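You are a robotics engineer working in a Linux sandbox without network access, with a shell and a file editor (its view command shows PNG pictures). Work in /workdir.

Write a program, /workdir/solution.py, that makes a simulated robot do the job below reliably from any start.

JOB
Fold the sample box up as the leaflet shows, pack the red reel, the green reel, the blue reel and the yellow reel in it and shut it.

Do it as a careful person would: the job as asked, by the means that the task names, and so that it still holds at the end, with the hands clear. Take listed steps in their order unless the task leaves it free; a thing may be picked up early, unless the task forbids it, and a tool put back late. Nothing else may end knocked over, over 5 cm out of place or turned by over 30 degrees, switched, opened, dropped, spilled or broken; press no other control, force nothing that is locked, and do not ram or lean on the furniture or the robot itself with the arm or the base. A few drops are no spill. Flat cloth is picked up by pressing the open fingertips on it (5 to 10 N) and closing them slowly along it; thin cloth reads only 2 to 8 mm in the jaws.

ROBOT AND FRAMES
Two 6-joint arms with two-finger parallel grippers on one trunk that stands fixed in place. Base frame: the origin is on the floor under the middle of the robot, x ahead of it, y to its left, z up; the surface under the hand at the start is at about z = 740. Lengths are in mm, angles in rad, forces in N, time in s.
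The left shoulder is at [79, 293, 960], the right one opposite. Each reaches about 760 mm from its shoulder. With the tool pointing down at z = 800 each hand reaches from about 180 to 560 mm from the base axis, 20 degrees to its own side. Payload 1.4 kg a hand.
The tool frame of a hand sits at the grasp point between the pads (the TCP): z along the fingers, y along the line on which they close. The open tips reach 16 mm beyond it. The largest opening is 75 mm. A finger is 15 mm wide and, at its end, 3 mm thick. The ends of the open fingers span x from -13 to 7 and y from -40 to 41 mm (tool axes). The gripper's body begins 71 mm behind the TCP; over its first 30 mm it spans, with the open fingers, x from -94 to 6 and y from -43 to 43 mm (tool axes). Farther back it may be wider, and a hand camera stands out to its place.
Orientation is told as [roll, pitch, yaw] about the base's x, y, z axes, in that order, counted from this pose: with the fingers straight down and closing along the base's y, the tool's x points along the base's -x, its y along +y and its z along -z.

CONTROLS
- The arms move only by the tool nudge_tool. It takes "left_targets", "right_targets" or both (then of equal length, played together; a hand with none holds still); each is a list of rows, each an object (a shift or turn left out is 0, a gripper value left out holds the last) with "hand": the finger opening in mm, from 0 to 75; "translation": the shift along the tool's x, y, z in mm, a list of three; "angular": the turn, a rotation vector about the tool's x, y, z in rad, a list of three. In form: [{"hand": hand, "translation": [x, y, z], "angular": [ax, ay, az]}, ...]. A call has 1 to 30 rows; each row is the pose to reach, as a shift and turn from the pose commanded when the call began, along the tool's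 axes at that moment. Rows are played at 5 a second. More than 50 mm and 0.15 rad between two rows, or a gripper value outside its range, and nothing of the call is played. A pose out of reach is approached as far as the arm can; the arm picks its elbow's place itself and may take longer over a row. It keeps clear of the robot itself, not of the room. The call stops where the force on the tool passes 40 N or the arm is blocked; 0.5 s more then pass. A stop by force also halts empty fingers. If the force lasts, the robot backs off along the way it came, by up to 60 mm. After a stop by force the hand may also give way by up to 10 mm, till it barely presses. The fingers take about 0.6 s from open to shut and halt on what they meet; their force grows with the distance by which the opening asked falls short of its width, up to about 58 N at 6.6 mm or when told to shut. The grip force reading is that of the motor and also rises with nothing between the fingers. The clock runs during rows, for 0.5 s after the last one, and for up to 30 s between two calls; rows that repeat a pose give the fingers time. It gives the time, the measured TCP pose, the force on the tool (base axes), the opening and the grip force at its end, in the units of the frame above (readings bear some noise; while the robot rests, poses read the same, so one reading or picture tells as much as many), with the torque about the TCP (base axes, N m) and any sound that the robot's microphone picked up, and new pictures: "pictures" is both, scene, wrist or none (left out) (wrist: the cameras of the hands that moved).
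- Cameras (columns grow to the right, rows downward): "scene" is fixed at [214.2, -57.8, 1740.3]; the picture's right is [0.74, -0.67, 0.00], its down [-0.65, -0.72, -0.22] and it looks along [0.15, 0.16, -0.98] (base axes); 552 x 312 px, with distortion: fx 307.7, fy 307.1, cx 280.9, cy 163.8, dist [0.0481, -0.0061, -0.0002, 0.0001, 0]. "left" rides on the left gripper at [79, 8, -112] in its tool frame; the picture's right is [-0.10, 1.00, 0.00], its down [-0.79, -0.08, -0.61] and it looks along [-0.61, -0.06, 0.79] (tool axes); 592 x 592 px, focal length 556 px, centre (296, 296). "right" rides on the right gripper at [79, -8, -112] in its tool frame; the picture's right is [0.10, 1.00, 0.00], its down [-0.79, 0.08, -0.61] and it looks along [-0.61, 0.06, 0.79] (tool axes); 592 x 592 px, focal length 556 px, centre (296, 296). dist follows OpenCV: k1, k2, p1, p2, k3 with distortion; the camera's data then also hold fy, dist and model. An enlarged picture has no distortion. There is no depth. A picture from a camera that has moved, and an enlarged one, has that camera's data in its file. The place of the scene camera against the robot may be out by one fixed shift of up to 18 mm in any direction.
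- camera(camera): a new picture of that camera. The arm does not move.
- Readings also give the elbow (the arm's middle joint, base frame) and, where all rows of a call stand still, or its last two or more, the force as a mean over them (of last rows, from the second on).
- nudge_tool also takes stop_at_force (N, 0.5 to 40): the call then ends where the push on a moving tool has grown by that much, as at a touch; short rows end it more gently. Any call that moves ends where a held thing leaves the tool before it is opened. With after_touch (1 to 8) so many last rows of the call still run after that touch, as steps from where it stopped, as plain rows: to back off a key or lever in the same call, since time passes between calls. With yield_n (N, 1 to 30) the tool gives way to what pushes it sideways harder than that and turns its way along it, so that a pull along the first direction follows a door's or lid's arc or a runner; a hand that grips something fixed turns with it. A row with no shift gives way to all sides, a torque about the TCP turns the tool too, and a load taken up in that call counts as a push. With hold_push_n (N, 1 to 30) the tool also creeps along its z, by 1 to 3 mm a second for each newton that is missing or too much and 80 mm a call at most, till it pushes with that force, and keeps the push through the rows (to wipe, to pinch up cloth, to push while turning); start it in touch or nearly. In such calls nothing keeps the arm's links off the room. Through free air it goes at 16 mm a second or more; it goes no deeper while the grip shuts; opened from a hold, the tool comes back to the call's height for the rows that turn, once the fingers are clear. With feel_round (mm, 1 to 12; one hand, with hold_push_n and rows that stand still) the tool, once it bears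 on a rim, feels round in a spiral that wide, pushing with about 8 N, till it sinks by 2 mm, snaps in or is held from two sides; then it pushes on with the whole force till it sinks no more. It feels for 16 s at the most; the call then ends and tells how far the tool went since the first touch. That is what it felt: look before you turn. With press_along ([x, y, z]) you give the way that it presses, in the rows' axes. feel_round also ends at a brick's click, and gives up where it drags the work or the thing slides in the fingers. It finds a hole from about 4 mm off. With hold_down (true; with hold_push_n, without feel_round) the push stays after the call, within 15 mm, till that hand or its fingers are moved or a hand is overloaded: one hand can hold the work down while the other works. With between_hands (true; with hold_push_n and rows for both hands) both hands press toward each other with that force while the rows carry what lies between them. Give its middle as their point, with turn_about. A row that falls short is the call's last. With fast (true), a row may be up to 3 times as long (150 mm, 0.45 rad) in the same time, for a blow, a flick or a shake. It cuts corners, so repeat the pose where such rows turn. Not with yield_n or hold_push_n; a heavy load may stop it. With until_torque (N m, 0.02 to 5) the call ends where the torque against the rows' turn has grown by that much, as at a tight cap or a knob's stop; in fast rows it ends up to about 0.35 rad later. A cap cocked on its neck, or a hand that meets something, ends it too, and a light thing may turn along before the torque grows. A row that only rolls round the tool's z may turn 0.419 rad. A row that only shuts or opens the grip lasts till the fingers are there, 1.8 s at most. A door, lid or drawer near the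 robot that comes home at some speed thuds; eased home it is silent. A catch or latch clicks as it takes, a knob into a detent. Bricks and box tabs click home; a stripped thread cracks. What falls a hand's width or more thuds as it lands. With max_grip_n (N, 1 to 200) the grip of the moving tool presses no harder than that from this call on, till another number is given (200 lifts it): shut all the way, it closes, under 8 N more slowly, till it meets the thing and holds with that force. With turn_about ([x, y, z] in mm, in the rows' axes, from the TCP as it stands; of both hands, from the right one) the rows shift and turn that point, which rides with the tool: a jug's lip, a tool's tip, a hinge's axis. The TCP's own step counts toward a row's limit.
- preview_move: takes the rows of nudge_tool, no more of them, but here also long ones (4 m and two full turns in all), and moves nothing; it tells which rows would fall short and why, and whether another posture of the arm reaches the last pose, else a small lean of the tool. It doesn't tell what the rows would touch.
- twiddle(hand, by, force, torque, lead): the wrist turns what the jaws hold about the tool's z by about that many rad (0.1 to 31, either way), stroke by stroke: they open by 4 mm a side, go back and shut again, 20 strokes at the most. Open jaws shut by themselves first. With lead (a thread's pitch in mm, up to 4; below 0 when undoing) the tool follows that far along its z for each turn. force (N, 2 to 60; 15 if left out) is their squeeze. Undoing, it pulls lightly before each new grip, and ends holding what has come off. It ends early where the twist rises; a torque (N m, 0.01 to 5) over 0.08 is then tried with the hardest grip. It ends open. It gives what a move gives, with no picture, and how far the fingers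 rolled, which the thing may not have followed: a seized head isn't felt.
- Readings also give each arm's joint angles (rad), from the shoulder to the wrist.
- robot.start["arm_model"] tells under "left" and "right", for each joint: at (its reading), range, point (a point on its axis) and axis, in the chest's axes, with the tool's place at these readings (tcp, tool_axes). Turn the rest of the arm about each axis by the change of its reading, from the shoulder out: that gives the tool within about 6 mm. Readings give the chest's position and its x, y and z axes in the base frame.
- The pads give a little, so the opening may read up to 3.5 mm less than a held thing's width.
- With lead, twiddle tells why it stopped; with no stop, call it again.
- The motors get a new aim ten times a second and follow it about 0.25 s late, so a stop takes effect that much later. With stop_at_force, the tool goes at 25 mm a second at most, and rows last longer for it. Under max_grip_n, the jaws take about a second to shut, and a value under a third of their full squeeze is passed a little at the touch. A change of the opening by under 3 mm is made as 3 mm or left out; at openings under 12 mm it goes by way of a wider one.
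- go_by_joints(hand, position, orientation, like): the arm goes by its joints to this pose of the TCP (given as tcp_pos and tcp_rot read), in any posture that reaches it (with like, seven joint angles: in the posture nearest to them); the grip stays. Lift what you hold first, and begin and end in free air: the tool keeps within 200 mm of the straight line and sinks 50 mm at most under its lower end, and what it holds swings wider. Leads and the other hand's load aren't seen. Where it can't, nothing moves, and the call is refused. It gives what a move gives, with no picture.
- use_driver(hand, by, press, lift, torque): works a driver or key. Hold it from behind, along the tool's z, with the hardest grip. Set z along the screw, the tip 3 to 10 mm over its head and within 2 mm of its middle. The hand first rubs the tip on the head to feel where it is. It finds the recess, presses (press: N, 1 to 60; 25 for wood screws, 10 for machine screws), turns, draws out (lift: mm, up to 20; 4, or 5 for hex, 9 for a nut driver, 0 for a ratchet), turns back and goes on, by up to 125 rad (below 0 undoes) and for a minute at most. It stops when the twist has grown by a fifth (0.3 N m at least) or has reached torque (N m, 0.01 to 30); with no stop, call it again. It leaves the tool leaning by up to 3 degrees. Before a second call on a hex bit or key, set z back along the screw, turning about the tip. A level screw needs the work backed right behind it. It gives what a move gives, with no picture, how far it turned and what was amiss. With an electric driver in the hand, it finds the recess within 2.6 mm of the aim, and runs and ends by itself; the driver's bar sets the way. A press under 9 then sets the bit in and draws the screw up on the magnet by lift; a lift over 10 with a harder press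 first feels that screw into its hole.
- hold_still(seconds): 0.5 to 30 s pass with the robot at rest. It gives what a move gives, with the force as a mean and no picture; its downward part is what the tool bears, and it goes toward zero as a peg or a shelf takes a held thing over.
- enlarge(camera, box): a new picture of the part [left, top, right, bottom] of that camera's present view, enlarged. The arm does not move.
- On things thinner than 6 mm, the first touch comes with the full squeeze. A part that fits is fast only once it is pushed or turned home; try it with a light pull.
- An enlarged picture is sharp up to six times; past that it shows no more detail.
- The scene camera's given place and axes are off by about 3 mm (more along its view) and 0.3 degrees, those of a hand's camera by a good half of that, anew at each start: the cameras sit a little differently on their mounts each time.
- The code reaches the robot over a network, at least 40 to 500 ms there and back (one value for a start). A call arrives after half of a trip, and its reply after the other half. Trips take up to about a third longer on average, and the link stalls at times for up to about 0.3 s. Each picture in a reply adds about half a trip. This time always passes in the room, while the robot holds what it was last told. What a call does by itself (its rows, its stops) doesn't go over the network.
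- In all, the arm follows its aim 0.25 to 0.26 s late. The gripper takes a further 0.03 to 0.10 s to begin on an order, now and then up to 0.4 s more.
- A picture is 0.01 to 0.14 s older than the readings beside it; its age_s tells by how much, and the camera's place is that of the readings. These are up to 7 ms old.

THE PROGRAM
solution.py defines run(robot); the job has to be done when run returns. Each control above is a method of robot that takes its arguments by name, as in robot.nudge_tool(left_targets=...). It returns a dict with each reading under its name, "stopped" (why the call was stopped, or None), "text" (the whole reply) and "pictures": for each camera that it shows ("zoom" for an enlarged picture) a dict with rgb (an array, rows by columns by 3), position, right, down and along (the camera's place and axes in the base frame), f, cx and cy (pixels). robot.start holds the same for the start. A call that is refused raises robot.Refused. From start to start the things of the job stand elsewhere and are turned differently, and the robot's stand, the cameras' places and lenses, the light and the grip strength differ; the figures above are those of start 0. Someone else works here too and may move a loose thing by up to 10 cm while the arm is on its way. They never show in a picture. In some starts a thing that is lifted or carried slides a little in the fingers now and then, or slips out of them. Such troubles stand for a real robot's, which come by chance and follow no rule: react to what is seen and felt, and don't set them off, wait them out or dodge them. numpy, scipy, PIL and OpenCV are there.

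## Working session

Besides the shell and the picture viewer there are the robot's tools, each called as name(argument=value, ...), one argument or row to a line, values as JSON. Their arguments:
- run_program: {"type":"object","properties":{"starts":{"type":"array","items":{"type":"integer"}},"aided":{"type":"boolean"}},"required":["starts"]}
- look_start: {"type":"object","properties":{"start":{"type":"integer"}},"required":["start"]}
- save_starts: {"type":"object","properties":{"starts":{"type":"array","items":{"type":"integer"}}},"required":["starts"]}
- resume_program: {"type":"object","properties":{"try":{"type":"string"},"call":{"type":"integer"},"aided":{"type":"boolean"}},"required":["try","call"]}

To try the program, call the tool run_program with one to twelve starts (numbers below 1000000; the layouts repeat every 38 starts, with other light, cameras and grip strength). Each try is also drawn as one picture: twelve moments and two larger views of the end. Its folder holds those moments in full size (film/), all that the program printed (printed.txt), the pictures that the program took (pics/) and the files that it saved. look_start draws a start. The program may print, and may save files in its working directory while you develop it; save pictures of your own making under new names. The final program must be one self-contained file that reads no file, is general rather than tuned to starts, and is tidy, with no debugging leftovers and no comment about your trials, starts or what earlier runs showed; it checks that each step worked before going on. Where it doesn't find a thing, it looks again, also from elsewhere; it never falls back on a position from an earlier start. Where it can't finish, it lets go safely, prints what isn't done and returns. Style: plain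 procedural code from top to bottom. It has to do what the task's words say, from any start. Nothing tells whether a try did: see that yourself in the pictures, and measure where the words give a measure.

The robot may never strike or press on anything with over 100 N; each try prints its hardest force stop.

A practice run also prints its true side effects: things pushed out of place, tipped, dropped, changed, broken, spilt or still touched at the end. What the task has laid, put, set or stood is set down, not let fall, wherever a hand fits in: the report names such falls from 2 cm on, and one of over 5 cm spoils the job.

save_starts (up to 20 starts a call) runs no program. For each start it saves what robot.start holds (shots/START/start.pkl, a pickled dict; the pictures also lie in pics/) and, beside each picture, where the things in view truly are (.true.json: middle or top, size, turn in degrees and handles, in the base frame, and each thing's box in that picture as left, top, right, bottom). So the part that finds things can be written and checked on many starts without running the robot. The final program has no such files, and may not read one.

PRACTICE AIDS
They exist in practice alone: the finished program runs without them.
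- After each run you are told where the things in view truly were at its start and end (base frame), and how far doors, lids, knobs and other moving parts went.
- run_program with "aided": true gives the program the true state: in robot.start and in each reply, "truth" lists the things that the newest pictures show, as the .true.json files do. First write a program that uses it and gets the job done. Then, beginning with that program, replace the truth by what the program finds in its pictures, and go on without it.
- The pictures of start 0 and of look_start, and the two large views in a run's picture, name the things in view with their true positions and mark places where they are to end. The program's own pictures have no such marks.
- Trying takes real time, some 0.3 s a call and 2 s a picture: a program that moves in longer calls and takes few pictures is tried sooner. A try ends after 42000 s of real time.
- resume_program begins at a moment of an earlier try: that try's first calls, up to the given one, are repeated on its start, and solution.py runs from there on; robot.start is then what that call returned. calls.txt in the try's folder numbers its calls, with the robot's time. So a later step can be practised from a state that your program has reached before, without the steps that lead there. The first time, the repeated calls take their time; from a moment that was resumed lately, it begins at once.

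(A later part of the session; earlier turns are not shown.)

```bash
cd /workdir; cat src/a_arm.py
```

```text
"""Folds a roll-front mailer from its flat blank, packs four reels in it and shuts it.

Lengths are in mm.  The box frame has its origin on the table under the middle of the box's
floor, u towards the lid, v to the left and z up.
"""
import re
from contextlib import suppress
from types import SimpleNamespace

import cv2
import numpy as np
from scipy.optimize import least_squares, minimize
from scipy.spatial.distance import cdist
from scipy.spatial.transform import Rotation

TABLE = 740.0
HANDS = ('left', 'right')
SIDE = {'left': 1, 'right': -1}
OTHER = {'left': 'right', 'right': 'left'}
X, Y, UP = np.eye(3)

# What is known at present: the box's place (x, y, heading), the angles of its creases in degrees, the trays and the arms.
now = SimpleNamespace(robot=None, reply=None, sounds='', box=np.zeros(3), first_x=None, folds={}, trays=[], arms={})


class Trouble(Exception):
    """A step did not go as planned."""


class OutOfReach(Trouble):
    """A hand could not get all the way to where it was sent."""


# ---------------------------------------------------------------- kinematics

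JOINTS = [0, 1, 3, 4, 5, 6]                                  # the joints that move
STIFFNESS = np.array([80, 80, 80, 10, 10, 10.0])             # N m / rad
FRICTION = np.array([4, 13, 11, 10, 8, 8.0]) / 1000          # rad by which a joint trails its aim
PLAY = np.array([2.4, 0, 0, 0, 0, 0]) / 1000                 # backlash behind the encoders, rad
LEAST_ELBOW = .4                                             # a straighter arm misjudges the force on its tool
LONGEST_LEAD = 136                                           # a tool that rests farther from its aim is taken for blocked
FLEX = 0.1                                                   # give behind the encoders, as a share of the motor's
# An arm's errors: joint zeros, shift and turn of its foot, shift and turn of its camera.
ERROR_SPREAD = np.array([.01, .03, .03, .06, .03, .03, 8, 4, 3, .012, .02, .025, 1.3, 1.3, 1.3, .003, .003, .003])


def turn(axis, angle):
    x, y, z = axis
    cross = np.array([[0, -z, y], [z, 0, -x], [-y, x, 0]])
    return np.eye(3) + np.sin(angle) * cross + (1 - np.cos(angle)) * cross @ cross


def matrix(rotvec):
    return Rotation.from_rotvec(rotvec).as_matrix()


def vector(rotation):
    return Rotation.from_matrix(rotation).as_rotvec()


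DOWN = np.diag([-1.0, 1.0, -1.0])


def facing(heading, lean=0.0):
    """Tool axes with the camera looking along the heading and the fingers leaning that way."""
    return turn(UP, heading) @ turn(Y, -lean) @ DOWN


def forward(arm, q):
    """Nominal tool position, tool axes and Jacobian at the joint angles q."""
    R, shift, points, axes = np.eye(3), np.zeros(3), [], []
    for point, axis, angle in zip(arm.points, arm.axes, q - arm.zero):
        points.append(R @ point + shift)
        axes.append(R @ axis)
        step = turn(axis, angle)
        shift, R = shift + R @ (point - step @ point), R @ step
    p, axes = R @ arm.tcp + shift, np.array(axes)
    return p, R @ arm.tool, np.vstack([np.cross(axes, p - np.array(points)).T, axes.T])


def inverse(arm, p, R, q):
    """Joint angles near q that put the tool at a true pose, and how far they miss it."""
    foot, tilt = arm.points[0], matrix(arm.error[9:12])
    p, R = foot + tilt.T @ (p - foot - arm.error[6:9]), tilt.T @ R
    weight = np.array([1, 1, 1, 200, 200, 200.0])
    for _ in range(60):
        at, axes, J = forward(arm, q)
        miss = np.r_[p - at, vector(R @ axes.T)] * weight
        if np.abs(miss).max() < .05:
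            break
        J = J * weight[:, None]
        step = np.linalg.solve(J.T @ J + 25 * np.eye(6), J.T @ miss)
        q = q + step * min(1, .4 / np.abs(step).max())
    return q, np.abs(miss).max()


def true_pose(arm, q, error=None):
    """Tool pose at the true joint angles q, with the foot where it really stands."""
    error = arm.error if error is None else error
    p, R, _ = forward(arm, q)
    foot, tilt = arm.points[0], matrix(error[9:12])
    return foot + error[6:9] + tilt @ (p - foot), tilt @ R


def joints_read(hand):
    return np.array(now.reply[hand + '_joint angles'])[JOINTS]


def joints_unflexed(hand):
    """The joint readings, less the give that the encoders do not see."""
    arm, q = now.arms[hand], joints_read(hand)
    return q - FLEX * (arm.aim - q) - PLAY * arm.trail / FRICTION


def tool_pose(hand):
    arm = now.arms[hand]
    return true_pose(arm, joints_unflexed(hand) + arm.error[:6])


def opening(hand):
    return now.reply[hand + '_opening']


# ---------------------------------------------------------------- motion

def call(control, **arguments):
    """Uses one of the robot's controls, and keeps its readings and whatever it heard."""
    try:
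        reply = getattr(now.robot, control)(**arguments)
    except now.robot.Refused as refusal:
        raise Trouble(f'{control} was refused: {refusal}')
    if 'left_tcp_pos' in reply:
        now.reply = reply
    now.sounds += ' '.join(line for line in reply['text'].split('\n') if line.startswith('heard'))
    return reply


def way(at, axes, tip=(0, 0, 0), push=(0, 0, 0), jaw=None, rows=None, twist=(0, 0, 0)):
    """A waypoint: the tool point `tip` is to be at `at`, and to give the force `push` and the torque `twist` (N mm)."""
    return dict(at=np.array(at, float), axes=axes, tip=np.array(tip, float), push=np.array(push, float), jaw=jaw, rows=rows,
                twist=np.array(twist, float))


def take_reading(hand):
    """Takes the arm's measured pose for its commanded one, as the robot does after a stop."""
    arm = now.arms[hand]
    arm.sent = np.array(now.reply[hand + '_tcp_pos']), Rotation.from_euler('xyz', now.reply[hand + '_tcp_rot']).as_matrix() @ DOWN
    arm.aim, arm.trail = joints_read(hand), np.zeros(6)
    arm.q = arm.aim + arm.error[:6]
    arm.goal = way(*true_pose(arm, arm.q))


def anchor(hand):
    """Commands the arm to where it is, so that the next rows start from a known pose.

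    The robot refuses that while the arm is close to the rest of it; the arm is then anchored before a later move.
    """
    take_reading(hand)
    now.arms[hand].anchored = False
    with suppress(Trouble):
        call('go_by_joints', hand=hand, position=list(now.reply[hand + '_tcp_pos']), orientation=list(now.reply[hand + '_tcp_rot']))
        now.arms[hand].anchored = True


def set_up(robot):
    """Builds the models of both arms."""
    now.robot, now.reply = robot, robot.start
    chest = np.array(robot.start['chest position'])
    for hand in HANDS:
        model = robot.start['arm_model'][hand]
        axes = np.array(model['axis'])[JOINTS]
        now.arms[hand] = SimpleNamespace(
            zero=np.array(model['at'])[JOINTS], limits=np.array(model['range'])[JOINTS],
            points=np.array(model['point'])[JOINTS] + chest, axes=axes / np.linalg.norm(axes, axis=1)[:, None],
            tcp=np.array(model['tcp']) + chest, tool=Rotation.from_matrix(np.array(model['tool_axes']).T).as_matrix(),
            error=np.zeros(18), load_from=None)
        now.arms[hand].limits[2, 0] = LEAST_ELBOW
        anchor(hand)


def between(start, end, step, angle, least=1):
    """Poses from just after `start` up to `end`, at most a step and an angle apart."""
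    swing = vector(start[1].T @ end[1])
    n = int(max(least, np.ceil(np.linalg.norm(end[0] - start[0]) / step), np.ceil(np.linalg.norm(swing) / angle)))
    return [(start[0] + (end[0] - start[0]) * i / n, start[1] @ matrix(swing * i / n)) for i in range(1, n + 1)]


def filled_in(hand, ways, step):
    """One waypoint for each row of the path through `ways`."""
    last, rows = now.arms[hand].goal, []
    for w in ways:
        if w['jaw'] is None:
            w = dict(w, jaw=last['jaw'])
        jaw = opening(hand) if last['jaw'] is None else last['jaw']
        start = last['at'] + last['axes'] @ (w['tip'] - last['tip']), last['axes']
        poses = between(start, (w['at'], w['axes']), step, .11, w['rows'] or max(1, np.linalg.norm(w['push'] - last['push']) // 6))
        for i, (at, axes) in enumerate(poses, 1):
            share = i / len(poses)
            push, twist = (last[key] + (w[key] - last[key]) * share for key in ('push', 'twist'))
            rows.append(way(at, axes, w['tip'], push, None if w['jaw'] is None else jaw + (w['jaw'] - jaw) * share, twist=twist))
        last = w
    return rows


def leaning(arm, w, q, lowest, highest):
    """Joint angles within bounds that bring the tool's point to a waypoint, and whether a slight lean is enough for that."""
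    def miss(q):
        p, R = true_pose(arm, q)
        return np.r_[p + R @ w['tip'] - w['at'], 15 * vector(R @ w['axes'].T)]

    fit = least_squares(miss, np.clip(q, lowest + .001, highest - .001), bounds=(lowest, highest))
    return fit.x, np.linalg.norm(fit.fun) < 3.5


def aims(hand, rows):
    """For each row the joints' aim, led by their friction and by the give that its push needs."""
    arm = now.arms[hand]
    q, trail, out = arm.q, arm.trail, []
    for row in rows:
        reached, miss = inverse(arm, row['at'] - row['axes'] @ row['tip'], row['axes'], q)
        q, trail = reached, np.clip(trail + 3 * (reached - q), -FRICTION, FRICTION)
        _, R, J = forward(arm, q)
        torque = J.T @ np.r_[row['push'], np.cross(R @ row['tip'], row['push']) + row['twist']] / 1000
        lead = (1 + FLEX) * (trail + torque / STIFFNESS) + PLAY * trail / FRICTION - arm.error[:6]
        lowest, highest = (arm.limits + [.01, -.01]).T - lead
        possible = miss < 1 and (lowest < q).all() and (q < highest).all()
        if not possible:
            q, possible = leaning(arm, row, q, lowest, highest)
        out.append(SimpleNamespace(q=q, trail=trail, aim=q + lead, goal=row, possible=possible, pose=forward(arm, q + lead)[:2]))
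    return out


def move(step=30, settle=1, options=None, **paths):
    """Moves the named hands through their waypoints together."""
    for hand in paths:
        if not now.arms[hand].anchored:
            anchor(hand)
    rows = {hand: filled_in(hand, ways if isinstance(ways, list) else [ways], step) for hand, ways in paths.items()}
    count = max(map(len, rows.values())) + settle
    plans = {hand: aims(hand, r + r[-1:] * (count - len(r))) for hand, r in rows.items()}
    for hand, plan in plans.items():
        for row in plan:
            if not row.possible:
                raise OutOfReach(f'the {hand} hand cannot reach {row.goal["at"].round()}')
    while count:
        count -= play({hand: plan[-count:] for hand, plan in plans.items()}, options or {})


def play(plans, options):
    """Sends as much of the plans as one call takes, and tells how many of their rows are done."""
    targets, numbers, poses = {hand: [] for hand in plans}, [], {hand: now.arms[hand].sent for hand in plans}
    for number, rows in enumerate(zip(*plans.values())):
        parts = max(len(between(poses[hand], row.pose, 48, .145)) for hand, row in zip(plans, rows))
        if len(numbers) + parts > 30:
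            break
        numbers += [number] * parts
        for hand, row in zip(plans, rows):
            start, axes = now.arms[hand].sent
            jaw = {} if row.goal['jaw'] is None else {'hand': float(np.clip(row.goal['jaw'], 0, 75))}
            targets[hand] += [dict(jaw, translation=(axes.T @ (p - start)).tolist(), angular=vector(axes.T @ R).tolist())
                              for p, R in between(poses[hand], row.pose, 48, .145, parts)]
            poses[hand] = row.pose
    reply = call('nudge_tool', **{hand + '_targets': rows for hand, rows in targets.items()}, **options)
    if reply['stopped'] or 'out of reach' in reply['text']:
        idle = {hand: now.arms[hand].goal for hand in HANDS if hand not in plans}
        for hand in HANDS:
            (take_reading if reply['stopped'] else anchor)(hand)
        slipped = re.search(r'row (\d+) \((\w+) hand\): the held thing left', reply['text'])
        if not reply['stopped']:
            raise OutOfReach('a move fell short')
        if not slipped or not targets[slipped[2]][int(slipped[1]) - 1].get('hand'):
            raise Trouble(f"a move was {reply['stopped']}")
        if idle:                                             # the open fingers only brushed something: carry on
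            move(**idle)
        return numbers[int(slipped[1]) - 1]
    for hand, plan in plans.items():
        arm, row = now.arms[hand], plan[numbers[-1]]
        arm.sent, arm.q, arm.trail, arm.aim, arm.goal = row.pose, row.q, row.trail, row.aim, row.goal
    return numbers[-1] + 1


def lag(hand):
    """How far the tool's point is from its waypoint."""
    w = now.arms[hand].goal
    p, R = tool_pose(hand)
    return w['at'] - p - R @ w['tip']


def needed_push(hand, most):
    """The push that takes up most of the hand's lag."""
    arm = now.arms[hand]
    _, R, J = forward(arm, arm.q)
    J = J[:3] + np.cross(J[3:].T, R @ arm.goal['tip']).T
    push = arm.goal['push'] + .7 * np.linalg.solve(J * (1 + FLEX) / STIFFNESS @ J.T / 1000, lag(hand))
    return push * min(1, most / np.linalg.norm(push))


def bearable(hand, w):
    """The share of a waypoint's push that the soft arm can keep up at rest."""
    row, = aims(hand, [w])
    return min(1, LONGEST_LEAD / np.linalg.norm(row.pose[0] - forward(now.arms[hand], row.q)[0]))


def travel(hand, goal, height=885):
    """Waypoints up, across in joint space and down to the goal."""
    arm = now.arms[hand]
    ends = []
    for w in arm.goal, goal:
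        p = w['at'] - w['axes'] @ w['tip']
        ends.append((np.array([p[0], p[1], max(p[2], height)]), w['axes']))
    lowest, highest = (arm.limits + [.04, -.04]).T + arm.error[:6]
    start, end = inverse(arm, *ends[0], arm.q)[0], posture(hand, *ends[1])
    ways = []
    for q in np.linspace(start, end, int(np.abs(end - start).max() / .15) + 2):
        p, R = true_pose(arm, q)
        q = inverse(arm, np.maximum(p, [-np.inf, -np.inf, height]), R, q)[0]
        ways.append(way(*true_pose(arm, np.clip(q, lowest, highest))))
    ways[-1]['jaw'] = goal['jaw']
    return ways + [goal]


def posture(hand, p, R):
    """The elbow-up joint angles for a pose, with the wrist rolled the short way."""
    arm = now.arms[hand]
    reach = p - arm.points[0]
    azimuth = np.arctan2(reach[1], reach[0])
    heading = np.arctan2(-R[0, 1], R[1, 1])
    roll = (heading - azimuth + np.pi) % (2 * np.pi) - np.pi
    sense = np.sign(arm.axes[0][2])
    return inverse(arm, p, R, np.array([sense * azimuth, .6, 1.7, 1, 1.57, -sense * roll]))[0]


def in_reach(hand, w, margin=.04):
    arm, p = now.arms[hand], w['at'] - w['axes'] @ w['tip']
    q, miss = inverse(arm, p, w['axes'], posture(hand, p, w['axes']))
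    q = q - arm.error[:6]
    return miss < 1 and np.minimum(q - arm.limits[:, 0], arm.limits[:, 1] - q).min() > margin


def platform_gap(w):
    """How far the open gripper and its camera stay from the platform that the arms stand on."""
    edges = np.array([[(7, 41, 16), (7, 64, -60)], [(-8, 41, 16), (-80, 64, -60)], [(-80, 64, -60), (-94, 64, -75)],
                      [(7, 64, -60), (7, 72, -100)], [(86, 45, -108), (100, 20, -125)], [(86, 45, -108), (7, 20, -100)]])
    points = np.linspace(edges[:, 0], edges[:, 1], 12).reshape(-1, 3)
    x, _, z = ((np.r_[points, points * [1, -1, 1]] - w['tip']) @ w['axes'].T + w['at']).T
    return np.maximum(x - 164, z - 856).min()


def park(*hands):
    """Takes hands up and aside, open; the farther aside, the more the box lies to their side."""
    for hand in hands:
        rest = way([250, SIDE[hand] * np.clip(270 + SIDE[hand] * now.box[1], 300, 450), 930], facing(0), jaw=75)
        for tries_left in 2, 1, 0:
            try:
                move(**{hand: travel(hand, rest)})
                break
            except OutOfReach:                               # the robot has kept the arm off its own body on the way
                if not tries_left:
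                    raise


def raised(w, height):
    return dict(w, at=w['at'] + UP * height)


def stay(hand, push):
    """The waypoint where a hand has really got to."""
    w = now.arms[hand].goal
    return dict(w, at=w['at'] - lag(hand), push=np.array(push, float), twist=np.zeros(3), rows=3)


def grip(hand, w, force):
    """Shuts the fingers at a waypoint and tells the opening that is left."""
    now.arms[hand].goal['jaw'] = 0
    move(settle=2, options=dict(max_grip_n=force), **{hand: dict(w, jaw=0, rows=5)})
    return opening(hand)


def lift_off(hand, height=70):
    w = now.arms[hand].goal
    move(**{hand: [way(w['at'], w['axes'], w['tip']), way(w['at'] + UP * height, w['axes'], w['tip'])]})


def work(hand, ways, holder=None, most=16, down=None, least=None):
    """Takes a hand through waypoints with whatever push they need, while the holder takes that push up."""
    held = holder and now.arms[holder].goal
    for w in ways:
        push = needed_push(hand, most)
        if least is not None:
            push = push + least * max(0, 1 - push @ least / (least @ least))
        paths = {hand: dict(w, push=push if down is None else np.r_[push[:2], -down])}
        if holder:
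            level = paths[hand]['push'] * [1, 1, 0] * .7
            paths[holder] = dict(held, push=held['push'] * UP - level, twist=-np.cross(w['at'] - held['at'], level) * UP)
        move(**paths)


def ease_off(hand, ways, holder):
    """Takes a hand back through waypoints while its push dies away."""
    push, held = now.arms[hand].goal['push'], now.arms[holder].goal
    move(**{hand: [dict(w, push=push * max(0, 1 - 2 * i / len(ways))) for i, w in enumerate(ways, 1)],
            holder: dict(held, push=held['push'] * UP, twist=np.zeros(3), rows=len(ways) // 2)})


def let_go():
    """Takes both hands off whatever they were at, and parks them; what they carry goes back to where it came from."""
    for hand in HANDS:
        origin, now.arms[hand].load_from = now.arms[hand].load_from, None
        if origin and opening(hand) > 40:
            move(step=15, **{hand: travel(hand, raised(origin, 70), 835) + [origin]})
        eased = dict(stay(hand, (0, 0, 0)), jaw=None)
        with suppress(OutOfReach):
            move(options=dict(max_grip_n=200), **{hand: [eased, dict(eased, jaw=min(75, opening(hand) + 20))]})
    for hand in sorted(HANDS, key=lambda hand: -tool_pose(hand)[0][2]):
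        p, R = tool_pose(hand)
        for back, up in (25, 60), (25, 30), (0, 30), (25, 0):
            ways = [way(p - R[:, 2] * back, R), way(p - R[:, 2] * back + UP * up, R)]
            if p[2] < 915 and all(row.possible for row in aims(hand, filled_in(hand, ways, 12))):
                with suppress(OutOfReach):
                    move(step=12, **{hand: ways})
                break
        anchor(hand)
        park(hand)


def in_box(u, v, z):
    """A point of the box frame in the base frame."""
    return turn(UP, now.box[2]) @ [u, v, z] + [now.box[0], now.box[1], TABLE]


def with_box(axes):
    """Axes or a direction of the box frame in the base frame."""
    return turn(UP, now.box[2]) @ axes
```

```bash
cd /workdir; cat src/c_steps.py src/c_z_front.py src/d_job.py
```

```text
# ---------------------------------------------------------------- holding and moving the box

TIP = (4, 0, 16)
OVERVIEW = (-5, 0, 135, 0)
TRAY = np.array([200, 160])
ROOM = 14                                                    # to be left round a tray


def on_panel(name, folds, at, fingers, spine, tip=(0, 0, 16), push=(0, 0, 0), jaw=None):
    """A waypoint told in the flat blank's axes and carried along by a folded panel.

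    The fingers point along `fingers`, and their straight backs look as nearly as they can along `spine`.
    """
    R, shift = panel_pose(name, {**now.folds, **folds})
    z = np.array(fingers) / np.linalg.norm(fingers)
    y = np.cross(z, spine) / np.linalg.norm(np.cross(z, spine))
    return way(in_box(*(R @ at + shift)), with_box(R @ np.column_stack([np.cross(y, z), y, z])), tip, with_box(R @ push), jaw)


def landing(w, push):
    """Waypoints that touch down gently and then press."""
    return [raised(w, 6), dict(w, rows=3), dict(w, push=-UP * push)]


def hold_down(hand, u, v, push=14, jaw=40, lean=.5):
    """Presses the box on the table with two open fingertips, leaning away from the other hand."""
    w = way(in_box(u, v, 2), with_box(facing(-1.4 * SIDE[hand], lean)), TIP, jaw=jaw)
    move(**{hand: travel(hand, raised(w, 58), 840)})
    move(step=12, **{hand: landing(w, push)})


def on_side(angle, u, h=14, jaw=0, lean=0):
    """The left hand's fingers on both faces of the left side wall, their tips h above its crease."""
    return on_panel('left side', {'left side': angle}, (u, 81.5 + h, 0), (np.sin(lean), -np.cos(lean), 0), -X, jaw=jaw)


def take_side(u, h=14, lean=0):
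    angle = now.folds['left side']
    move(left=travel('left', on_side(angle, u, 75, 30, lean)))
    move(step=15, left=on_side(angle, u, h, 30, lean))
    if not 1 < grip('left', on_side(angle, u, h, 0, lean), 200) < 7:
        raise Trouble('the side wall is not between the fingers')


def let_side_go(u):
    angle = (now.folds['left side'] + 90) / 2
    move(left=[on_side(90, u), on_side(angle, u, 14, 30), on_side(angle, u, 75, 30)])


def shift_box(goal, u=-20):
    """Slides the box to a place by its left side wall, giving the trays a wide berth."""
    x, y, _ = now.box
    take_side(u)
    move(step=10, left=on_side(90, u))
    for now.box in np.array([(x, goal[1], 0) if abs(goal[1]) > abs(y) else (goal[0], y, 0), goal], float):
        move(step=10, settle=2, left=on_side(90, u))
    let_side_go(u)


def slide_blank(hand, goal):
    """Slides the blank under two fingertips that press on it near its middle, by a detour where it has to turn much."""
    def at(z):
        v = 60 if now.folds.get(hand + ' side', 0) > 5 else 105
        return way(in_box(74, SIDE[hand] * v, z), with_box(facing(-SIDE[hand] * np.pi / 2, .25)), TIP, jaw=75)

    start, swing = at(2), goal[2] - now.box[2]
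    move(**{hand: travel(hand, at(30), 830)})
    move(step=8, **{hand: landing(start, 16)})
    now.box = np.array(goal, float)
    end = dict(at(2), axes=turn(UP, np.clip(swing / 2, -.07, .07)) @ at(2)['axes'])      # the fingertips slip as they turn
    detour = np.clip(150 * abs(swing) - np.linalg.norm(end['at'] - start['at']) / 2, 0, 35)      # it only turns as it slides
    half = dict(start, at=(start['at'] + end['at']) / 2 + X * detour, axes=turn(UP, .6 * swing) @ start['axes'])
    ways = []
    for a, b in (start, half), (half, end):
        drag = (b['at'] - a['at']) / max(np.linalg.norm(b['at'] - a['at']), 5) * 6 - UP * 16
        ways += [dict(a, push=drag), dict(b, push=drag, rows=8)]
    move(step=8, **{hand: ways})
    work(hand, [end] * 2, most=22, down=16)
    move(**{hand: stay(hand, (0, 0, 0))})
    lift_off(hand)


def find_tray(hand):
    """The middle and the axes of the tray on a hand's side, told from the pair of reels that stands in it."""
    spots = search(hand, *[colour for colour in REELS if REELS[colour][1] == hand])
    park(hand)
    along = np.subtract(*spots) / np.linalg.norm(np.subtract(*spots))
    return np.mean(spots, axis=0), np.array([along, [-along[1], along[0]]])


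def leeway(boxes, place):
    """For each of some places of the box, how much room the trays would leave round it and round the finger that works there."""
    points = [(*spot, 0) for spot in place[3:]]
    for name, (_, crease, cuts) in PANELS.items():
        R, shift = panel_pose(name, now.folds)
        points += [point for point in flat_edges([crease, *cuts], 6)[0] * [1, 1, 0] @ R.T + shift if point[2] < 20]
    points = np.array([placed(np.array(points), box)[:, :2] for box in boxes])
    gaps = [(np.abs((points - middle) @ axes.T) - TRAY / 2).max(2).min(1) for middle, axes in now.trays]
    return np.min([np.full(len(boxes), ROOM), *gaps], axis=0)


def berth(place):
    """Where the box is to lie for a place: as near to the middle line as the trays allow."""
    nearest, best, farthest = place[:3]
    boxes = np.array([(x, y, 0.0) for x in (best - 18, best, best + 18) if nearest + 6 <= x <= farthest - 6 for y in range(-84, 85, 3)])
    return boxes[np.argmax(10 * leeway(boxes, place) - np.abs(boxes[:, 1]) - np.abs(boxes[:, 0] - best) / 2)]


def is_at(place):
    """Whether the box lies straight, clear of the trays and hardly farther out than its berth."""
    (x, y, heading), goal = now.box, berth(place)
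    room, best = leeway([now.box, goal], place)
    if not place[0] <= x <= place[2] or room < best - 7:
        return False
    if now.folds.get('left side', 0) < 60:
        return abs(y) < min(abs(goal[1]) + 30, 100) and abs(heading) < .12
    return max(abs(y), abs(y + 250 * heading)) < abs(goal[1]) + 14 and abs(heading) < .045


def get_ready(hand, place, look, *creases):
    """Surveys the box and brings it to a place unless it is there.

    A place is the nearest, the best and the farthest x, and any spots (u, v) that must be free for a finger.
    """
    for _ in range(6):
        near = abs(now.box[0] - place[1]) < 45 and abs(now.box[1]) < 110 and abs(now.box[2]) < .2
        views = survey(hand, look, *creases) if near else survey(hand, OVERVIEW)
        if is_at(place):
            if near:
                return views
        elif now.folds.get('left side', 0) < 60:
            slide_blank(hand, berth(place))
        else:
            park(*{hand} - {'left'})
            shift_box(berth(place))
            park(*{'left'} - {hand})
    raise Trouble('the box does not stay in its place')


MIDDLE = (325, 350, 378)


def lay_out():
    """Finds the blank and the trays, slides the blank to the middle and calibrates the arms on it."""
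    park(*HANDS)
    locate()
    now.first_x = now.first_x or now.box[0]
    calibrate(2)
    now.trays = [find_tray(hand) for hand in HANDS]
    hand = 'left' if now.box[2] > 0 else 'right'
    get_ready(hand, (*MIDDLE, *outside(side_flap('left'))), OVERVIEW)
    park(hand)
    calibrate(4)


# ---------------------------------------------------------------- side walls, wings and tuck

def flap(name, hand, hinge, inward, length, heading, leans, rolls=(-.15, -.48)):
    """A flap and how a hand gets at it: a point of its crease, the way in from there, and the leans to break and to fold it."""
    inward = np.array([*inward, 0.0])
    return SimpleNamespace(name=name, hand=hand, hinge=np.array([*hinge, CARD]), inward=inward, length=length, rolls=rolls,
                           axes=[facing(heading, lean) for lean in leans], sense=np.sign(facing(heading)[:, 1] @ inward))


def side_flap(hand):
    return flap(hand + ' side', hand, (22, 81.5 * SIDE[hand]), (0, -SIDE[hand]), 46.6, 0, (.2, .2))


def outside(f):
    """The corners of the room that a finger needs outside a flap's edge."""
    return [(f.hinge - f.inward * (f.length + 17) + np.cross(UP, f.inward) * aside)[:2] for aside in (-14, 0, 14)]


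def astride(f, finger, across, z, roll, gap, push=0, jaw=None, rows=None):
    """The open hand astride a crease, with its inner (1) or outer (-1) fingertip or their middle (0)
    so far inside the crease and over the card, rolled inwards."""
    return way(in_box(*(f.hinge + f.inward * across + UP * z)), with_box(turn(np.cross(UP, f.inward), roll) @ f.axes[0]),
               (4, finger * f.sense * (gap / 2 + 1.5), 16), push * (.18 * (jaw == 0) * with_box(f.inward) - UP),
               gap if jaw is None else jaw, rows)


def break_crease(f, hand):
    """One fingertip holds the blank down while the other takes the flap by its edge and lifts it."""
    out = -f.length - 8
    move(**{hand: travel(hand, astride(f, 0, -10, 70, 0, 74), 840)})
    move(options=dict(max_grip_n=19), **{hand: astride(f, -1, out, 10, -.05, 74)})
    move(step=6, **{hand: [astride(f, -1, out, -CARD - .5, -.05, 74), astride(f, -1, out, -CARD, -.05, 74, 3),
                           astride(f, 0, out + 38.5, -1.4, -.026, 74, 14)]})
    now.arms[hand].goal['jaw'] = 0
    push = 30 * bearable(hand, astride(f, 0, out + 42, -1.4, -.026, 74, 30, 0))
    move(**{hand: astride(f, 0, out + 42, -1.4, -.026, 74, push, 0, 4)})
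    inside, ways = opening(hand) + 1.5 - f.length, []
    for angle in np.radians([*range(0, 52, 3), 53, 53]):
        y, z = inside + f.length * np.cos(angle), f.length * np.sin(angle) - 1.4
        roll, gap = np.arctan2(z, y) + .01, np.hypot(y, z) - 1.5
        ways.append(astride(f, 1, inside, 0, roll, gap, push, 0, 1))
    move(**{hand: ways + [astride(f, 1, inside, 0, roll, gap, push, rows=1), astride(f, 1, inside, 0, roll, gap, rows=4)]})
    move(**{hand: [astride(f, 1, inside, 8, roll, 75), astride(f, 0, -10, 60, 0, 74)]})
    now.folds[f.name] = 22


def sweep(f, upto):
    """The outer finger's pad takes the raised flap by its edge and carries it over, then its tip presses it down."""
    hand, holder, start, gap = f.hand, OTHER[f.hand], now.folds[f.name], 32

    def pad(across, z, roll):
        axes = with_box(turn(np.cross(UP, f.inward), roll) @ f.axes[1])
        return way(in_box(*(f.hinge + f.inward * across + UP * (z - CARD / 2))), axes, (4, -f.sense * gap / 2, 16), jaw=gap)

    def on_arc(degrees):
        a, roll = np.radians(degrees), np.interp(degrees, [70, 135], f.rolls)
        out, normal = np.array([-np.cos(a), np.sin(a)]), np.array([np.sin(a), np.cos(a)])
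        depth = np.interp(degrees, [50, 85], [min(f.length * np.sin(np.radians(start)) - 4, 12), 11])
        along = out if a > np.pi / 2 + roll else np.array([np.sin(roll), np.cos(roll)])
        return pad(*(out * f.length - normal * CARD / 2 - along * depth), roll)

    first, inward = on_arc(start), with_box(f.inward)
    clear = dict(first, at=first['at'] - inward * 9)
    move(step=12, **{hand: [raised(clear, 40), clear, first, dict(first, push=inward * 3)]})
    work(hand, [on_arc(a) for a in np.arange(start + 3, 70, 6)], holder, 8, least=inward * 4)
    work(hand, [on_arc(a) for a in np.r_[np.arange(max(start + 3, 72), upto, 6), upto, upto]], holder, 8)
    ease_off(hand, [on_arc(a) for a in np.arange(upto, 55, -8)] + [pad(-f.length * .6, f.length + 25, f.rolls[0])], holder)
    now.folds[f.name] = .59 * upto - 6


def raise_flap(f, place, look, hold, uptos, least):
    """Breaks a flap's crease and folds it so far over that it springs back to no less than an angle."""
    hand, other = f.hand, OTHER[f.hand]
    for _ in range(9):
        get_ready(hand, (*place, *outside(f)), look, f.name)
        if now.folds[f.name] >= least:
            return park(hand)
        if now.folds[f.name] >= 13:
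            move(**{hand: travel(hand, astride(f, 0, -10, 70, 0, 74), 840)})
            hold_down(other, *hold)
            sweep(f, uptos[int(now.folds[f.name] > 40)])
            lift_off(other)
            park(other)
        elif in_reach(hand, astride(f, 1, 68 - f.length, 0, .55, 63), .3):
            break_crease(f, hand)
        else:
            park(hand)
            break_crease(f, other)
            park(other)
    raise Trouble(f'the {f.name} does not stay up')


def raise_side(hand):
    s = SIDE[hand]
    raise_flap(side_flap(hand), MIDDLE, (-20, 55 * s, 135, 0), (12, -42 * s), (160, 166), 82)


def raise_tuck():
    """The tuck is a long way off, so the hand that is nearer to it folds it."""
    place = 228, 255, 262
    hand = 'left' if berth(place)[1] > -5 else 'right'
    s = SIDE[hand]
    f = flap('tuck', hand, (250.7, 40 * s), (-1, 0), 39.5, -s * np.pi / 2, (.3, .65), (-.1, -.1))
    raise_flap(f, place, (225, 50 * s, 110, -s * np.pi / 2), (140, -50 * s, 14, 40, .7), (124, 132), 60)


def raise_wing(hand):
    s = SIDE[hand]
    f = flap(hand + ' wing', hand, (190, 76.9 * s), (0, -s), 39, 0, (.45, .2))
    raise_flap(f, (230, 260, 285), (160, 80 * s, 90, 0), (175, -38 * s), (170, 178), 87)


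# ---------------------------------------------------------------- the ears

def ear(hand, end):
    """The name of an ear; end is -1 in front and 1 behind."""
    return f"{hand} {'front' if end < 0 else 'back'} ear"


def break_ear(hand, end):
    """Pinches an ear and turns it about its crease."""
    s, name = SIDE[hand], ear(hand, end)
    upto, radius = (66, 46) if end < 0 else (60, 41)

    def at(angle, jaw, h=26):
        return on_panel(name, {name: angle}, (end * (68.2 + radius), s * (81.5 + h), 0), (0, -s, 0), -X, jaw=jaw)

    first = now.folds[name]
    while upto > 45 and not in_reach(hand, at(upto, 0)):
        upto -= 2
    move(**{hand: travel(hand, at(first, 36, 75))})
    move(step=15, **{hand: at(first, 36)})
    grip(hand, at(first, 0), 16)
    move(**{hand: [at(a, 0) for a in np.linspace(first, upto, int((upto - first) / 6))]})
    rest = upto * .53
    move(**{hand: [at(a, 0) for a in np.linspace(upto, rest + 15, 6)] + [at(rest + 5, 30), at(rest, 30, 80)]})
    now.folds[name] = upto * .47


def squeeze_ear(hand, end):
    """One finger backs the side wall while the other sweeps the ear round towards it."""
    s, name, radius = SIDE[hand], ear(hand, end), 38
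    edge, farthest = (7, 30) if end > 0 else (-19, 20)

    def at(angle, force=0, h=26, clear=0):
        a = np.radians(angle)
        inner = np.sin(a) * min(radius, farthest / max(np.cos(a), .1)) - np.interp(angle, [50, 90, 120], [10, 0, -1.5])
        gap = max(inner + 2 + clear, 15 if angle < 90 else 0)
        beyond = min(radius * np.cos(a), farthest) + 1.5 * np.sin(a)
        point = end * (68.2 + beyond), s * (81.5 + h), inner + np.interp(angle, [90, 130], [0, 4])
        push = force * np.array([-end * np.sin(a) ** .5, 0, max(0, np.cos(a))])
        return on_panel(hand + ' side', {}, point, (0, -s, 0), -X, (edge, -s * gap / 2, 16), push, gap)

    start = now.folds[name] - 18
    move(**{hand: travel(hand, at(start, 0, 75, 10))})
    round_about = [at(a, 1.3, 26, np.interp(a, [110, 135], [10, 0])) for a in np.linspace(start, 165, 20)]
    move(step=15, **{hand: [at(start, 0, 26, 10)] + round_about})
    grip(hand, at(175), 12)
    move(**{hand: [at(a) for a in np.linspace(168, 78, 24)] + [at(75, 0, 80, 6)]})
    now.folds[name] = 94


def fold_ears(hand):
    """Folds both ears of a side wall in till they are seen to stay there."""
    s, other = SIDE[hand], OTHER[hand]
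    for attempt in range(4):
        get_ready(hand, MIDDLE, (-45, 55 * s, 160, 0), hand + ' side', ear(hand, -1), ear(hand, 1))
        ends = [end for end in (-1, 1) if now.folds[ear(hand, end)] < 80]
        if not ends or attempt == 3:
            break
        park(hand)
        hold_down(other, -5, -42 * s, 12)
        for end in ends:
            if now.folds[ear(hand, end)] < 18:
                break_ear(hand, end)
            squeeze_ear(hand, end)
        lift_off(other)
        park(other)
    park(hand)
    if ends:
        raise Trouble(f'the {ear(hand, ends[0])} does not stay in')


# ---------------------------------------------------------------- the front wall

AHEAD = (381, 387, 397)


def swung(w, pitch, shift, push, twist):
    """A waypoint carried along with the box, which is tipped nose down about its front crease and shifted."""
    R, centre = turn(with_box(Y), -np.radians(pitch)), in_box(-71.6, 0, 0)
    return way(centre + R @ (w['at'] - centre) + with_box(X) * shift, R @ w['axes'], w['tip'], with_box(push), w['jaw'],
               twist=with_box(-Y) * twist)


def break_front():
    """Takes the box by a side wall and tips it on to its nose, so that the table bends the front wall up."""
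    def side(angle, h=12, jaw=0, lean=-.25):
        return on_side(angle, -48, h, jaw, lean)

    def tipped(degrees, load=1):
        shift = max(nearest, np.interp(degrees, [5, 30, 56], [345, 395, 445])) - now.box[0]
        down, twist = np.interp(degrees, [0, 15, 30], [6, 6, 4]), np.interp(degrees, [0, 10, 25], [100, 500, 300])
        return swung(side(84), degrees, shift, load * np.array([1.5 * (15 < degrees < 56), 0, -down]), load * twist)

    nearest = np.clip(now.first_x - 20, AHEAD[1], 435)       # the front wall has to be over the table, as it was at first
    take_side(-48, 12, -.25)
    move(step=10, left=[side(84), tipped(0, 0)])
    move(left=[tipped(a) for a in np.linspace(0, 68, 24)])
    move(left=[tipped(a, np.interp(a, [34, 68], [0, .8])) for a in np.linspace(68, 0, 18)])
    now.box = berth(AHEAD)
    move(step=10, left=[side(84), side(84, jaw=30), side(84, 75, 30, 0)])


def course(keys, step):
    """Rows of numbers a step apart along the line through the key rows, measured by their first two columns."""
    keys = np.array(keys, float)
    length = np.r_[0, np.linalg.norm(np.diff(keys[:, :2], axis=0), axis=1).cumsum()]
    return np.column_stack([np.interp(np.linspace(0, length[-1], int(length[-1] / step) + 2), length, column) for column in keys.T])


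def roll_front():
    """While the left hand holds the box, the right one stands the front wall up and wipes the inner wall over."""
    def pad(u, z, jaw=40, roll=.1):
        axes = turn(Y, roll) @ facing(np.pi / 2, np.interp(u, [-154, -84], [.3, .68]))
        return way(in_box(u, -46, z), with_box(axes), (4, jaw / 2, 16), jaw=jaw)

    def behind(angle, back=0, up=0):
        depth, roll, a = np.interp(angle, [45, 90], [13, 24]), np.interp(angle, [50, 90], [-.1, .1]), np.radians(angle)
        return pad(-73 - 102 * np.cos(a) - depth * np.tan(roll) - back, 1.4 + 102 * np.sin(a) - depth + up, 40, roll)

    rest = now.folds['front']
    wipe = [(-72, 80, 40), (-62, 79, 40), (-53, 73, 40), (-47, 63, 40), (-44, 53, 40), (-43, 44, 25), (-43, 38, 15)]
    take_side(10)
    move(step=10, left=[dict(on_side(92, 10), push=-UP * push) for push in (5, 16)])
    move(step=12, options=dict(max_grip_n=200), right=travel('right', behind(rest, 9, 50)) + [behind(rest, 9), behind(rest)])
    work('right', [behind(angle) for angle in np.linspace(rest + 3, 90, 12)], 'left', 6)
    work('right', [pad(*row) for row in course(wipe, 3.5)], 'left')
    move(right=stay('right', -UP * 6), left=stay('left', -UP * 10))
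    now.folds['left side'] = 88
    let_side_go(10)


def pinch(angle, roll=.12, clear=0, up=0, push=0, shut=False):
    """The left hand astride the front wall, with its far fingertip on the inner wall."""
    a = np.radians(angle)
    u, z = -66 + 35 * np.cos(a) + 1.5 * np.sin(a), 51.5 - 35 * np.sin(a) + 1.5 * np.cos(a)
    jaw = (u + 73.5) * np.cos(roll) + (50 - z) * np.sin(roll) + clear
    axes = with_box(turn(Y, roll) @ facing(-np.pi / 2, .55))
    return way(in_box(u, 42, z + up), axes, (6, jaw / 2, 16), -UP * push, 0 if shut else jaw)


def turn_inner_down():
    """The left hand's far fingertip takes the inner wall over from the right hand and turns it down."""
    move(step=12, options=dict(max_grip_n=25), left=travel('left', pinch(22, 0, 16, 40), 860) + [pinch(22, 0, 16)])
    move(left=[pinch(a, .05, 12, push=np.interp(a, [22, 30], [0, 4])) for a in (26, 30, 34)], right=stay('right', -UP * 2))
    lift_off('right', 60)
    park('right')
    for a in np.arange(38, 84, 6):
        move(left=pinch(a, .12, np.interp(a, [34, 52], [12, 0]), push=4))


def set_tabs():
    """A rolling pinch drives the inner wall down, harder and harder till its tabs click into their slots."""
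    for force, push in (25, 7), (35, 13), (45, 19), (55, 25):
        grip('left', pinch(90, push=4), force)
        for roll in .2, .28, .36:
            if 'click' not in now.sounds:
                move(left=dict(pinch(90, roll, up=-(roll - .12) * 12, push=push, shut=True), rows=3))
        if 'click' in now.sounds:
            break
    move(left=stay('left', (0, 0, 0)))
    now.arms['left'].goal['jaw'] = opening('left') + 12
    move(left=[stay('left', (0, 0, 0)), pinch(90, 0, 25), pinch(90, 0, 25, 70)])


def press_top():
    """Presses the rolled top of the front wall level."""
    def top(z, push=0):
        return way(in_box(-68, 0, z), with_box(facing(0, .05)), (0, 0, 16), -UP * push, 60)

    move(left=travel('left', top(70), 850))
    move(step=6, left=[top(52), top(52, 20), top(52, 20)])
    move(left=[top(52), top(80)])


LOCKED = {'front': 90, 'top': 88, 'inner': 92, 'left side': 90, 'right side': 90, 'left front ear': 90, 'right front ear': 90}


def close_front():
    """Stands the front wall up and rolls it over the ears; it is done once its tabs have clicked."""
    for _ in range(3):
        if 'click' in now.sounds:
            break
        get_ready('left', (325, 376, 397) if now.folds.get('front', 0) < 15 else AHEAD, (-100, 30, 150, 0), 'left side', 'front')
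        if now.folds['front'] < 15:
            break_front()
            now.folds['front'] = 30
        else:
            roll_front()
            turn_inner_down()
            set_tabs()
    if 'click' not in now.sounds:
        raise Trouble('the tabs have not clicked')
    now.folds.update(LOCKED)
    survey('left', OVERVIEW)
    press_top()
    park('left')


# ---------------------------------------------------------------- the job

JOB = [('lay the blank ready', lay_out),
       ('fold the left side up', raise_side, 'left'),
       ('fold the right side up', raise_side, 'right'),
       ('fold the left ears in', fold_ears, 'left'),
       ('fold the right ears in', fold_ears, 'right'),
       ('roll the front wall over', close_front),
       ('fold the tuck up', raise_tuck),
       ('fold the left wing up', raise_wing, 'left'),
       ('fold the right wing up', raise_wing, 'right'),
       ('crease the back wall', raise_lid),
       *[(f'pack the {colour} reel', pack, colour) for colour in REELS],
       ('shut the lid', shut_lid)]


def attempt(what, step, *arguments):
    """Does a step, letting go and starting it over after any trouble; tells whether it is done."""
    for _ in range(3):
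        try:
            step(*arguments)
            return True
        except Trouble as trouble:
            print(f'Trying to {what}: {trouble}.')
        try:
            let_go()
        except Trouble as trouble:
            print(f'Letting go: {trouble}.')
    return False


def run(robot):
    set_up(robot)
    for done, task in enumerate(JOB):
        if not attempt(*task):
            print('Not done:', ', '.join(what for what, *_ in JOB[done:]) + '.')
            return
    print('The box is folded, packed and shut.')
```

```bash
cd /workdir; ls runs/150_start28; cat runs/150_start28/printed.txt; wc -l runs/150_start28/calls.txt; tail -60 runs/150_start28/calls.txt | cut -c1-220
```

```text
calls.txt
film
film.png
pics
printed.txt
solution.py
Trying to roll the front wall over: a move was stopped in row 5 (left hand): the force on the tool passed its limit at 40 N (the readings are from after the stop); the commanded pose is now the measured one.
Trying to roll the front wall over: the box does not stay in its place.
Trying to roll the front wall over: a move was stopped in row 2 (left hand): the force on the tool passed its limit at 40 N (the readings are from after the stop); the commanded pose is now the measured one.
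Not done: roll the front wall over, fold the tuck up, fold the left wing up, fold the right wing up, crease the back wall, pack the red reel, pack the green reel, pack the blue reel, pack the yellow reel, shut the lid.
737 runs/150_start28/calls.txt
678 1665.6 s nudge_tool
679 1666.7 s nudge_tool
680 1667.8 s nudge_tool
681 1668.9 s nudge_tool
682 1669.9 s nudge_tool
683 1671.0 s nudge_tool
684 1672.1 s nudge_tool
685 1673.2 s nudge_tool
686 1674.3 s nudge_tool
687 1675.4 s nudge_tool
688 1676.5 s nudge_tool
689 1677.6 s nudge_tool
690 1678.7 s nudge_tool
691 1679.8 s nudge_tool
692 1680.9 s nudge_tool
693 1682.0 s nudge_tool
694 1683.0 s nudge_tool
695 1684.2 s nudge_tool
696 1685.2 s nudge_tool
697 1686.3 s nudge_tool
698 1687.4 s nudge_tool
699 1688.5 s nudge_tool
700 1689.6 s nudge_tool
701 1690.7 s nudge_tool
702 1692.2 s nudge_tool
703 1694.1 s nudge_tool
704 1700.4 s nudge_tool
705 1701.9 s nudge_tool
706 1703.4 s nudge_tool
707 1708.9 s nudge_tool
708 1710.0 s nudge_tool
709 1711.1 s nudge_tool
710 1712.2 s nudge_tool
711 1713.3 s nudge_tool
712 1714.4 s nudge_tool
713 1715.5 s nudge_tool
714 1716.6 s nudge_tool
715 1717.7 s nudge_tool
716 1719.8 s nudge_tool
717 1721.3 s nudge_tool
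718 1722.8 s nudge_tool
719 1724.3 s nudge_tool
720 1726.4 s nudge_tool
721 1727.9 s nudge_tool
722 1729.4 s nudge_tool
723 1730.9 s nudge_tool
724 1733.0 s nudge_tool
725 1734.5 s nudge_tool
726 1736.0 s nudge_tool
727 1737.5 s nudge_tool
728 1739.6 s nudge_tool
729 1741.1 s nudge_tool
730 1742.1 s nudge_tool
731 1744.4 s nudge_tool
732 1746.5 s nudge_tool
733 1747.3 s go_by_joints
734 1748.8 s nudge_tool
735 1751.3 s nudge_tool
736 1752.2 s go_by_joints
737 1757.8 s nudge_tool
```

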